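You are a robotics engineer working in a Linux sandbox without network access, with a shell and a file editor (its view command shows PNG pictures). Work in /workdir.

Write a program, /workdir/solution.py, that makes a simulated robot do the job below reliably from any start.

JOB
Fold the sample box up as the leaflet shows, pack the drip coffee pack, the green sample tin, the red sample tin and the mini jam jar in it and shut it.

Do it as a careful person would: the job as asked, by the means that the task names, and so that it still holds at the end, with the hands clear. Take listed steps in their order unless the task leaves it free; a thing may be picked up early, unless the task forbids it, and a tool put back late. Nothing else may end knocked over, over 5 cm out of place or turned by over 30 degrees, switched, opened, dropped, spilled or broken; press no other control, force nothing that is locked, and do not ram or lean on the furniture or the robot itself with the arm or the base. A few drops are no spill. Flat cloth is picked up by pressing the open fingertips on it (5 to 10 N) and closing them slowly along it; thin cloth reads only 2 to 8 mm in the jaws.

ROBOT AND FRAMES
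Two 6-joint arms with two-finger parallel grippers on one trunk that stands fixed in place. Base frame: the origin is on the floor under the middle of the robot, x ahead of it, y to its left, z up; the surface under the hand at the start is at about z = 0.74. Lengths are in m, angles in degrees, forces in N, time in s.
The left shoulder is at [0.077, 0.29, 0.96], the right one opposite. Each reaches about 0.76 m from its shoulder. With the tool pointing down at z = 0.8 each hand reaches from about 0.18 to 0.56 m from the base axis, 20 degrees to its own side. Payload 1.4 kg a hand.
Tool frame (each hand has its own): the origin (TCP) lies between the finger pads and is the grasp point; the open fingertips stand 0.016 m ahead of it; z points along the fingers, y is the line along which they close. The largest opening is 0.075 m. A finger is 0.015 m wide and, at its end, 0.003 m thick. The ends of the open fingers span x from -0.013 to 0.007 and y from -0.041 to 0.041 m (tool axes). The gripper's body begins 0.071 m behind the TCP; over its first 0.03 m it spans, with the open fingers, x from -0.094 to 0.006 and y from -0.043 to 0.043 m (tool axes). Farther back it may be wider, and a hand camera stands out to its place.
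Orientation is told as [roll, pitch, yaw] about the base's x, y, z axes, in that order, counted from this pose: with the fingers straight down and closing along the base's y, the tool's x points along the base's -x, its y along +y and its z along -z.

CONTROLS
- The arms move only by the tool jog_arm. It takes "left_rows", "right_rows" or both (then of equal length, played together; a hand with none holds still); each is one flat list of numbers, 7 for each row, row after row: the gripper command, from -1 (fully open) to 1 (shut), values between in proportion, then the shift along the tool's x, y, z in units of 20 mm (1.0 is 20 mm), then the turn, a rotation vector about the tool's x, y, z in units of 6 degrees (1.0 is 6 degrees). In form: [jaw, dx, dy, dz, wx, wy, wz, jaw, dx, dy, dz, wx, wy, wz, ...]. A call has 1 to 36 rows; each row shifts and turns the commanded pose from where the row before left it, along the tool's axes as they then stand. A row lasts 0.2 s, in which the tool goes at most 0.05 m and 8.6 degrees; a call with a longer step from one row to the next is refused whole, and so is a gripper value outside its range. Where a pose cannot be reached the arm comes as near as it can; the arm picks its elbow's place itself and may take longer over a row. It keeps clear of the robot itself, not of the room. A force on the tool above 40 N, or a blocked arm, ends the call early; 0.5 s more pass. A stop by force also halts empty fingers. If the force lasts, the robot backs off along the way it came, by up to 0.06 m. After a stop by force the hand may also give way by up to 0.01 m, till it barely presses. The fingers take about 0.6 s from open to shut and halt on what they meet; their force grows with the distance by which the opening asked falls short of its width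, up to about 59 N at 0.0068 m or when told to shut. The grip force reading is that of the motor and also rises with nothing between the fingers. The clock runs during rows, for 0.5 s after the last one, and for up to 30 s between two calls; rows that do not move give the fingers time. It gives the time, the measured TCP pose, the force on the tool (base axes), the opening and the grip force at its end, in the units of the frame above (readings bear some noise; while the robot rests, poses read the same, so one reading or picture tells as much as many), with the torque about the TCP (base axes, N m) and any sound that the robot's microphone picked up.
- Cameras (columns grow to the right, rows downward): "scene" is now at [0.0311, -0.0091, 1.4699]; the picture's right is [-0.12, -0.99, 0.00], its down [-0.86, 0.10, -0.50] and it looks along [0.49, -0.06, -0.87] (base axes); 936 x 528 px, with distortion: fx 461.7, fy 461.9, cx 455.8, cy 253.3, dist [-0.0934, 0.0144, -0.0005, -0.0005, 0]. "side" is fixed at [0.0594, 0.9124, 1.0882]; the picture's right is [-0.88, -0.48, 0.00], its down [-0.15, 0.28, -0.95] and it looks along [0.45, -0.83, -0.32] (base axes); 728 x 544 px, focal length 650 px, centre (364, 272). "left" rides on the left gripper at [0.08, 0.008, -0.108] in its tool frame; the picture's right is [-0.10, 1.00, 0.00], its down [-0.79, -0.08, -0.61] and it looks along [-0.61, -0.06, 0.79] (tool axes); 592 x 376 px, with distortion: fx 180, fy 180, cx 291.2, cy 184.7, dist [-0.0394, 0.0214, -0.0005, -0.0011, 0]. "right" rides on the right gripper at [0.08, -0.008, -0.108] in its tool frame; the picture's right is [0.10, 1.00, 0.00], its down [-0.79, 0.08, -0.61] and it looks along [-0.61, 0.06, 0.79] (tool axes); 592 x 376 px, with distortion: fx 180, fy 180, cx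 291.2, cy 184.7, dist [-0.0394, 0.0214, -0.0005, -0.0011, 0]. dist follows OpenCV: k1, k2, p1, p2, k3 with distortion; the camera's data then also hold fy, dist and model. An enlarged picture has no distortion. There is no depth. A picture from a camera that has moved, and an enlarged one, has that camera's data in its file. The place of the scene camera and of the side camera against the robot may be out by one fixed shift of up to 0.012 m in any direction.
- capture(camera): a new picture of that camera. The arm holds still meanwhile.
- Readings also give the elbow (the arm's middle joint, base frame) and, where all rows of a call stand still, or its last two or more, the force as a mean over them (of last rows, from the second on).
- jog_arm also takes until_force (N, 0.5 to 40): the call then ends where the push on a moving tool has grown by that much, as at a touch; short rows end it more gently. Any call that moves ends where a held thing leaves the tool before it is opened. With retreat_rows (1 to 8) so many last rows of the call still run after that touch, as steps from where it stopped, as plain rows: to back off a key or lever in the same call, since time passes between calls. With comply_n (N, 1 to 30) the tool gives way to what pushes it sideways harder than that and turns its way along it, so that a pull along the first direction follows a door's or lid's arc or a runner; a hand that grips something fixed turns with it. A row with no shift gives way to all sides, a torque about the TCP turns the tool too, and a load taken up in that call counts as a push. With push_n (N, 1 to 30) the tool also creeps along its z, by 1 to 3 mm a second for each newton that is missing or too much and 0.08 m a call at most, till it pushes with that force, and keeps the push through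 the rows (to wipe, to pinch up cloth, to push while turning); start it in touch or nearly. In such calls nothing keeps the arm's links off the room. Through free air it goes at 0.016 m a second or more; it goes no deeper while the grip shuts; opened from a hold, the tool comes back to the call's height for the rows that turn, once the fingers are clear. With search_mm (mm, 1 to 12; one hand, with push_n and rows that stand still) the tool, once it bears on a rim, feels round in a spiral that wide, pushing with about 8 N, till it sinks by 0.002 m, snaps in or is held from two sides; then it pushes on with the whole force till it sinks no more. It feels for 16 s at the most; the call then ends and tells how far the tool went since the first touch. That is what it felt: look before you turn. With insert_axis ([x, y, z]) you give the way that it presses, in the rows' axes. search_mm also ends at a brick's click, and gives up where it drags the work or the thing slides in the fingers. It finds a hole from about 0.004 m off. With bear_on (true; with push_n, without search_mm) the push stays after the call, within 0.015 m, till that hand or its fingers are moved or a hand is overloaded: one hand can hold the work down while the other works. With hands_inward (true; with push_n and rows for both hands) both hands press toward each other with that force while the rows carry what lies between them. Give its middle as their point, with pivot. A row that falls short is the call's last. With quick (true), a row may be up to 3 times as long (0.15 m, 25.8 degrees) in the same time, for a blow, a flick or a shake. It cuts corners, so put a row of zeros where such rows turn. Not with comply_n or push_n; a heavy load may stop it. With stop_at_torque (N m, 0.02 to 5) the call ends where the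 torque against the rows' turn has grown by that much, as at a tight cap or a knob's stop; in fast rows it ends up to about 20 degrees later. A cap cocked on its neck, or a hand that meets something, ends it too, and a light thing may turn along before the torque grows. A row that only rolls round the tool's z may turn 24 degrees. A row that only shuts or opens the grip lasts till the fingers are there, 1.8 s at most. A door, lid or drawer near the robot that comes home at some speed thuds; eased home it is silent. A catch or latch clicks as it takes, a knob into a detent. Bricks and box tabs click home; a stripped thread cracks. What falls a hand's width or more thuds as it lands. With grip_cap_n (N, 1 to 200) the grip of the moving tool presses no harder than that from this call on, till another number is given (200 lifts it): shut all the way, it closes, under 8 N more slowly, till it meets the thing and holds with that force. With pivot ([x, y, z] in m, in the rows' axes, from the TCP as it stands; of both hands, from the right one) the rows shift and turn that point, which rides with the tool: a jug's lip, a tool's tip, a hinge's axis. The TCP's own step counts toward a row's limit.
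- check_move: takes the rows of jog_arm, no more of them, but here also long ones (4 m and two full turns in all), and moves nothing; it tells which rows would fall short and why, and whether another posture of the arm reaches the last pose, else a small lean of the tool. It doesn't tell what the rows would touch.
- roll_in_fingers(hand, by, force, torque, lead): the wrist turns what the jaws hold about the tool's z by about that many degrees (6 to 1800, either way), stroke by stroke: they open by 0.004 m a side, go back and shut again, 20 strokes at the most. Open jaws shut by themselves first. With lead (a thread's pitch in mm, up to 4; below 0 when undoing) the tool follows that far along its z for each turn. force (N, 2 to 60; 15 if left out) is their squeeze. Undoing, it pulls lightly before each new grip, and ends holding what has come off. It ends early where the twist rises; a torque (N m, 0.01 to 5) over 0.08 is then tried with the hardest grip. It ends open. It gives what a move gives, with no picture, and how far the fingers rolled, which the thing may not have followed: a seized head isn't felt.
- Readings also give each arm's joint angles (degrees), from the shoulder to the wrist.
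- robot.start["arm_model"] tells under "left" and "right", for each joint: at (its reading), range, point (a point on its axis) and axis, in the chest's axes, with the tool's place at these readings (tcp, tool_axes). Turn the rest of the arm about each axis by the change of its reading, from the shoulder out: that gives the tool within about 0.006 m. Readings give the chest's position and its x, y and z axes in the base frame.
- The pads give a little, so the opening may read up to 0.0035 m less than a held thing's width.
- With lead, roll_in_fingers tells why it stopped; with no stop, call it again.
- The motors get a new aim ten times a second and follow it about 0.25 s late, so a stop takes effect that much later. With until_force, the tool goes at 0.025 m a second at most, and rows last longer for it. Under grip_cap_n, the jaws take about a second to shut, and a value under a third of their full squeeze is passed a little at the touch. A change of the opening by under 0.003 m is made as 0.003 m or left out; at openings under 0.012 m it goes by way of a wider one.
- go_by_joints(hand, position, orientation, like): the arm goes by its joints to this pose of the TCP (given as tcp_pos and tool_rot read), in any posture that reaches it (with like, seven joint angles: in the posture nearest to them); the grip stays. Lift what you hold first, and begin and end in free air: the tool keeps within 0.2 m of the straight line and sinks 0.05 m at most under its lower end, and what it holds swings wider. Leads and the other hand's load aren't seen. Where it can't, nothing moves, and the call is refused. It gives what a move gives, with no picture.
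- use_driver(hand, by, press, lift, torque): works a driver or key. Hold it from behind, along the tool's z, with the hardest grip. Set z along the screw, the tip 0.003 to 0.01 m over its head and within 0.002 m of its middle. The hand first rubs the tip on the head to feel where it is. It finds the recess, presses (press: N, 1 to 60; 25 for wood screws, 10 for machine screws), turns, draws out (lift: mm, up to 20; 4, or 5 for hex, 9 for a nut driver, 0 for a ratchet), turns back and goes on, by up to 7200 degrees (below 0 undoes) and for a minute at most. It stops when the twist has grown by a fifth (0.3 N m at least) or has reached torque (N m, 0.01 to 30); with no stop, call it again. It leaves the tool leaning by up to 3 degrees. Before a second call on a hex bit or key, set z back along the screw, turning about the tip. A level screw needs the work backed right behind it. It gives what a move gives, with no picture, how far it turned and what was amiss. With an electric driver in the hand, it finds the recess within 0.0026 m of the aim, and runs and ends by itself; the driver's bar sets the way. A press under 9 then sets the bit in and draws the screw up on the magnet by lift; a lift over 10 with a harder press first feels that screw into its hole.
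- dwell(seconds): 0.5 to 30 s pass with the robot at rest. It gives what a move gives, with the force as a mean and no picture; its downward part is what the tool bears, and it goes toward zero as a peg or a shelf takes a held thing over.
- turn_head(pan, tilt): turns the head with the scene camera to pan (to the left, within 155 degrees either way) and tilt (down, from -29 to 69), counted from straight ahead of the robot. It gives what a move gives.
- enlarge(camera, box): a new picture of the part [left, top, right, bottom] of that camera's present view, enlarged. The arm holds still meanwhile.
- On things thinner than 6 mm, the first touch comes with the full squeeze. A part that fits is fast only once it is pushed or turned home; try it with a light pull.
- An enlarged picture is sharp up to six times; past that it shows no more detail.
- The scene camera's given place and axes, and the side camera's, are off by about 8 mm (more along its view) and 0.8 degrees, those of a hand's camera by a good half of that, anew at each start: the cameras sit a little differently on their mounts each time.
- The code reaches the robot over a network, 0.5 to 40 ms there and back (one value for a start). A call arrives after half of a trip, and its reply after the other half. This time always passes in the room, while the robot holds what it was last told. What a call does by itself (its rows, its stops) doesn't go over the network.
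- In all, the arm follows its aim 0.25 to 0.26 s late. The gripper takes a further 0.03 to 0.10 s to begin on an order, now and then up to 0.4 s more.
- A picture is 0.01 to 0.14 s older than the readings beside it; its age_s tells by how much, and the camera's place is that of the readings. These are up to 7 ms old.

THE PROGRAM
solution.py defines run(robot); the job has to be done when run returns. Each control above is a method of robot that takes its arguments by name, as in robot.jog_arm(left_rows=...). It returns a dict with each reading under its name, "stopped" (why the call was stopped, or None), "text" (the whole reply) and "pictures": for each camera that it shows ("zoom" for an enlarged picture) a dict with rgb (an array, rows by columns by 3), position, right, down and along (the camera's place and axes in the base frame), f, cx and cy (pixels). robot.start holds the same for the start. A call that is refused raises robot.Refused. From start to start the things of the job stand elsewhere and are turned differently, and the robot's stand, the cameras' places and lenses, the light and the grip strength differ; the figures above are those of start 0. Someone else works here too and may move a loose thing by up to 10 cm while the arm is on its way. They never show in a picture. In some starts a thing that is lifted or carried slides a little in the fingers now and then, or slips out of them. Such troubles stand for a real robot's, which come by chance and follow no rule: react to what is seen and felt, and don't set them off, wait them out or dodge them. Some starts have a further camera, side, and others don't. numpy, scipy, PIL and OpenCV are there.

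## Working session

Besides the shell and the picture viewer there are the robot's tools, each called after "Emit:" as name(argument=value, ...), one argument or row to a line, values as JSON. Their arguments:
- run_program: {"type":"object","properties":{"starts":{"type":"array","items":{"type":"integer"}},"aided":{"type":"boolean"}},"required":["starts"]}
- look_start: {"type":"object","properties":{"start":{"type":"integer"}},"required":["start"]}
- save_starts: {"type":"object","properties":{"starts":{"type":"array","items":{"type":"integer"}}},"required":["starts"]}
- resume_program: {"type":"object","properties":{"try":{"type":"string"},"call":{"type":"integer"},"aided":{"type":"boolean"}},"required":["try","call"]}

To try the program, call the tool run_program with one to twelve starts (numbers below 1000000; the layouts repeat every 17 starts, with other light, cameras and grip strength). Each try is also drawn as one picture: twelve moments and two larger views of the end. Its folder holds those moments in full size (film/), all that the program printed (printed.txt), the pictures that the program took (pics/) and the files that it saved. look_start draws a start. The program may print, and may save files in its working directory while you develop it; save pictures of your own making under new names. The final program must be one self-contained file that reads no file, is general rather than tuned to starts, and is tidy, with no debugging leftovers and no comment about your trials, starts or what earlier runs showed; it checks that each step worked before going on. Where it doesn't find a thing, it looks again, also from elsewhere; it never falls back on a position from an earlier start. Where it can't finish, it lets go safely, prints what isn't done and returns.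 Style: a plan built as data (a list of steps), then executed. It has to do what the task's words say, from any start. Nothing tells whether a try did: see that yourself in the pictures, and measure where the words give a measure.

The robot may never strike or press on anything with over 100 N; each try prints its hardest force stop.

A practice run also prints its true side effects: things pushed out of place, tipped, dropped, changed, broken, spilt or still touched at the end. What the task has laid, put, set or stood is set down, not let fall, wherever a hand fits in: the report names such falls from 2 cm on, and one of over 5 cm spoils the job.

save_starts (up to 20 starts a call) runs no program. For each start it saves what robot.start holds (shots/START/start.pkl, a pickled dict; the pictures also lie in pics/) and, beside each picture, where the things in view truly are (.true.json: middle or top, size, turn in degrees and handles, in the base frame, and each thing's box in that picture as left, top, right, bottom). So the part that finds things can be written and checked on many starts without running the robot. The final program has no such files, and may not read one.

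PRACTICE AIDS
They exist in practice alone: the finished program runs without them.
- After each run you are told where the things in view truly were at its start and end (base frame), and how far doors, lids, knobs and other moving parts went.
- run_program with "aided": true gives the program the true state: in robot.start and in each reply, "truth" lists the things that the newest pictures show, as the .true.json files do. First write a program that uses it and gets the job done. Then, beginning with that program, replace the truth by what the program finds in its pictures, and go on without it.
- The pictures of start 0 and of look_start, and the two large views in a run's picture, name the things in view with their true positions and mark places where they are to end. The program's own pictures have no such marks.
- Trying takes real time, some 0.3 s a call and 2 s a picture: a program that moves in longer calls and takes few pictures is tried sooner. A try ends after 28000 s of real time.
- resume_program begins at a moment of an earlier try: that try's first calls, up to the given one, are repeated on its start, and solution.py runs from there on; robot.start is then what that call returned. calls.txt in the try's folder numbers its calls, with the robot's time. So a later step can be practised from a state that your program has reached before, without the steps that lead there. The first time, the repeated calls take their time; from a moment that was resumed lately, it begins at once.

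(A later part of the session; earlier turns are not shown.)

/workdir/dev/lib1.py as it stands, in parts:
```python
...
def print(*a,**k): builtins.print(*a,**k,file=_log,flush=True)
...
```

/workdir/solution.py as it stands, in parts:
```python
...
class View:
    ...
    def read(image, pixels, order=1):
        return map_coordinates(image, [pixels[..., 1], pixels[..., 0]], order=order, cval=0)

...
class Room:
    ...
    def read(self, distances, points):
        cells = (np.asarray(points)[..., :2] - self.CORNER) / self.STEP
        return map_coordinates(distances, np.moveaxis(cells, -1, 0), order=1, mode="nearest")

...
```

View /tmp/ends.png

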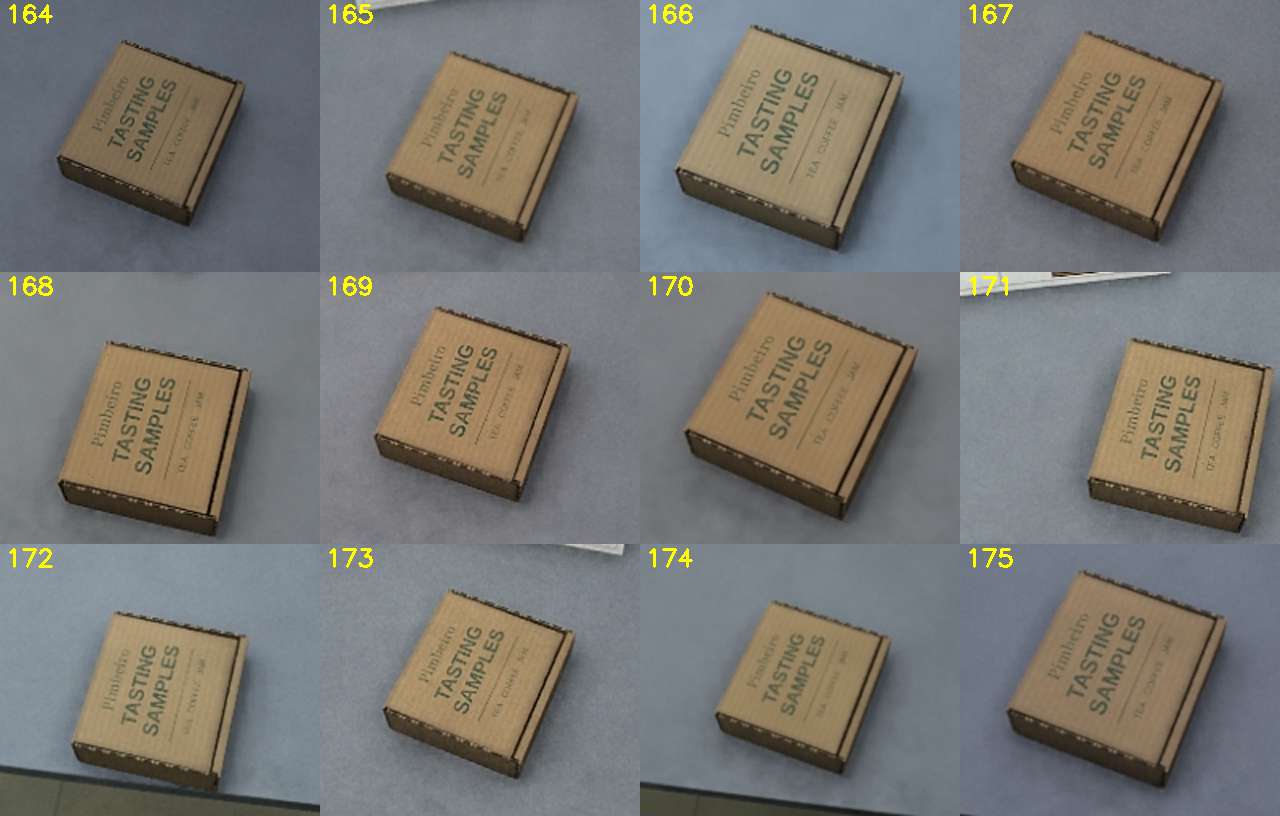

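View /workdir/runs/182_start168/film.png

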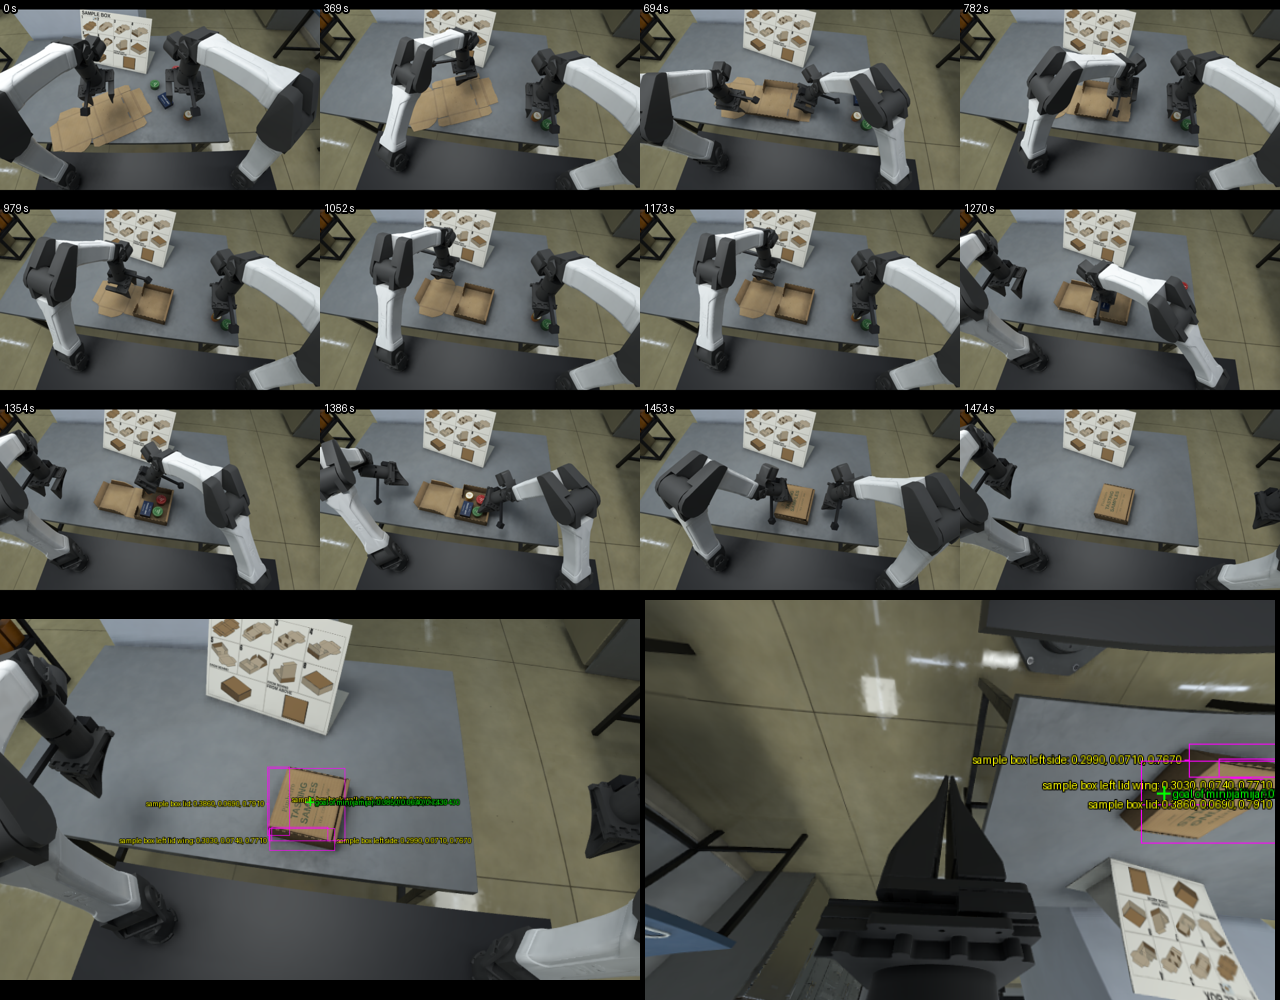

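```bash
cd /workdir && sed -n 1,30p solution.py && echo ---- && grep -n -i -E "trial|\bstart [0-9]|earlier run|debug|todo|imwrite|np\.save|np\.load|\btruth\b|aided|print\(" solution.py; python3 - <<'E'
import ast,re
s=open('solution.py').read(); t=ast.parse(s)
names=[n.name for n in ast.walk(t) if isinstance(n,(ast.FunctionDef,ast.ClassDef))]
for n in t.body:
    if isinstance(n,ast.Assign):
        for x in n.targets:
            names+= [y.id for y in ast.walk(x) if isinstance(y,ast.Name)]
print('unused:',[n for n in set(names) if len(re.findall(r'\b'+n+r'\b',s))<2 and not n.startswith('__')])
print('longest line',max(map(len,s.splitlines())))
E
cmp solution.py runs/182_start175/solution.py && echo "identical to tested file"
```

```text
"""Fold the sample box as its leaflet shows, pack the four samples and shut it.

The box is an articulated model that is fitted to the pictures before and after each
step.  The soft arms are first calibrated against the flat blank; they then press by
being commanded beyond the work, as far as the joints' stiffness asks for.

Box frame: origin in the middle of the base, x from the left to the right side wall,
y from the front wall to the lid.  Lengths are in m and angles in degrees unless noted.
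"""
from contextlib import suppress
from dataclasses import dataclass, field, replace
from functools import partial

import cv2
import numpy as np
from scipy.ndimage import map_coordinates
from scipy.optimize import least_squares
from scipy.spatial.transform import Rotation

X, Y, Z = np.eye(3)
NONE = np.zeros(3)
HANDS = ("left", "right")
TABLE = 0.74        # height of the table top
HALF = 0.0015       # half the card's thickness
TIP = 0.016         # from the TCP to the fingertips
OPEN = 0.075        # widest opening of the jaws


class Trouble(Exception):
    """A step cannot go on as planned."""
----
456:        trial = Box(box.centre, yaw, box.angle)
458:        for outline in trial.outlines():
475:        trial = box.copy()
479:            search_box(views[0], trial, box.yaw + np.linspace(-1, 1, 21) * (10 + 140 * reach), reach)
480:        refine(views[:1], trial, (22, 14, 8), ignore=loose)
481:        refine(views, trial, (8, 5, 3), ignore=loose)
484:            trials = [Box(trial.centre, trial.yaw, {**trial.angle, name: angle}) for angle in angles]
485:            trial.angle[name] = angles[np.argmax([sum(agreement(view, t) for view in views) for t in trials])]
486:        shares, counts = refine(views, trial, (6, 4, 2, 2), bend=bend)
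489:            fits.append((share * counts.sum(), reach, trial))
1452:        print(f"The {sample.name} has slipped out of the fingers; looking for it.")
2166:            print(f"Trouble with '{name}': {trouble}")
2170:                print("Not done:", "; ".join(names[number:]))
2173:    print("The box is folded, packed and shut.")
unused: []
longest line 145
identical to tested file
```

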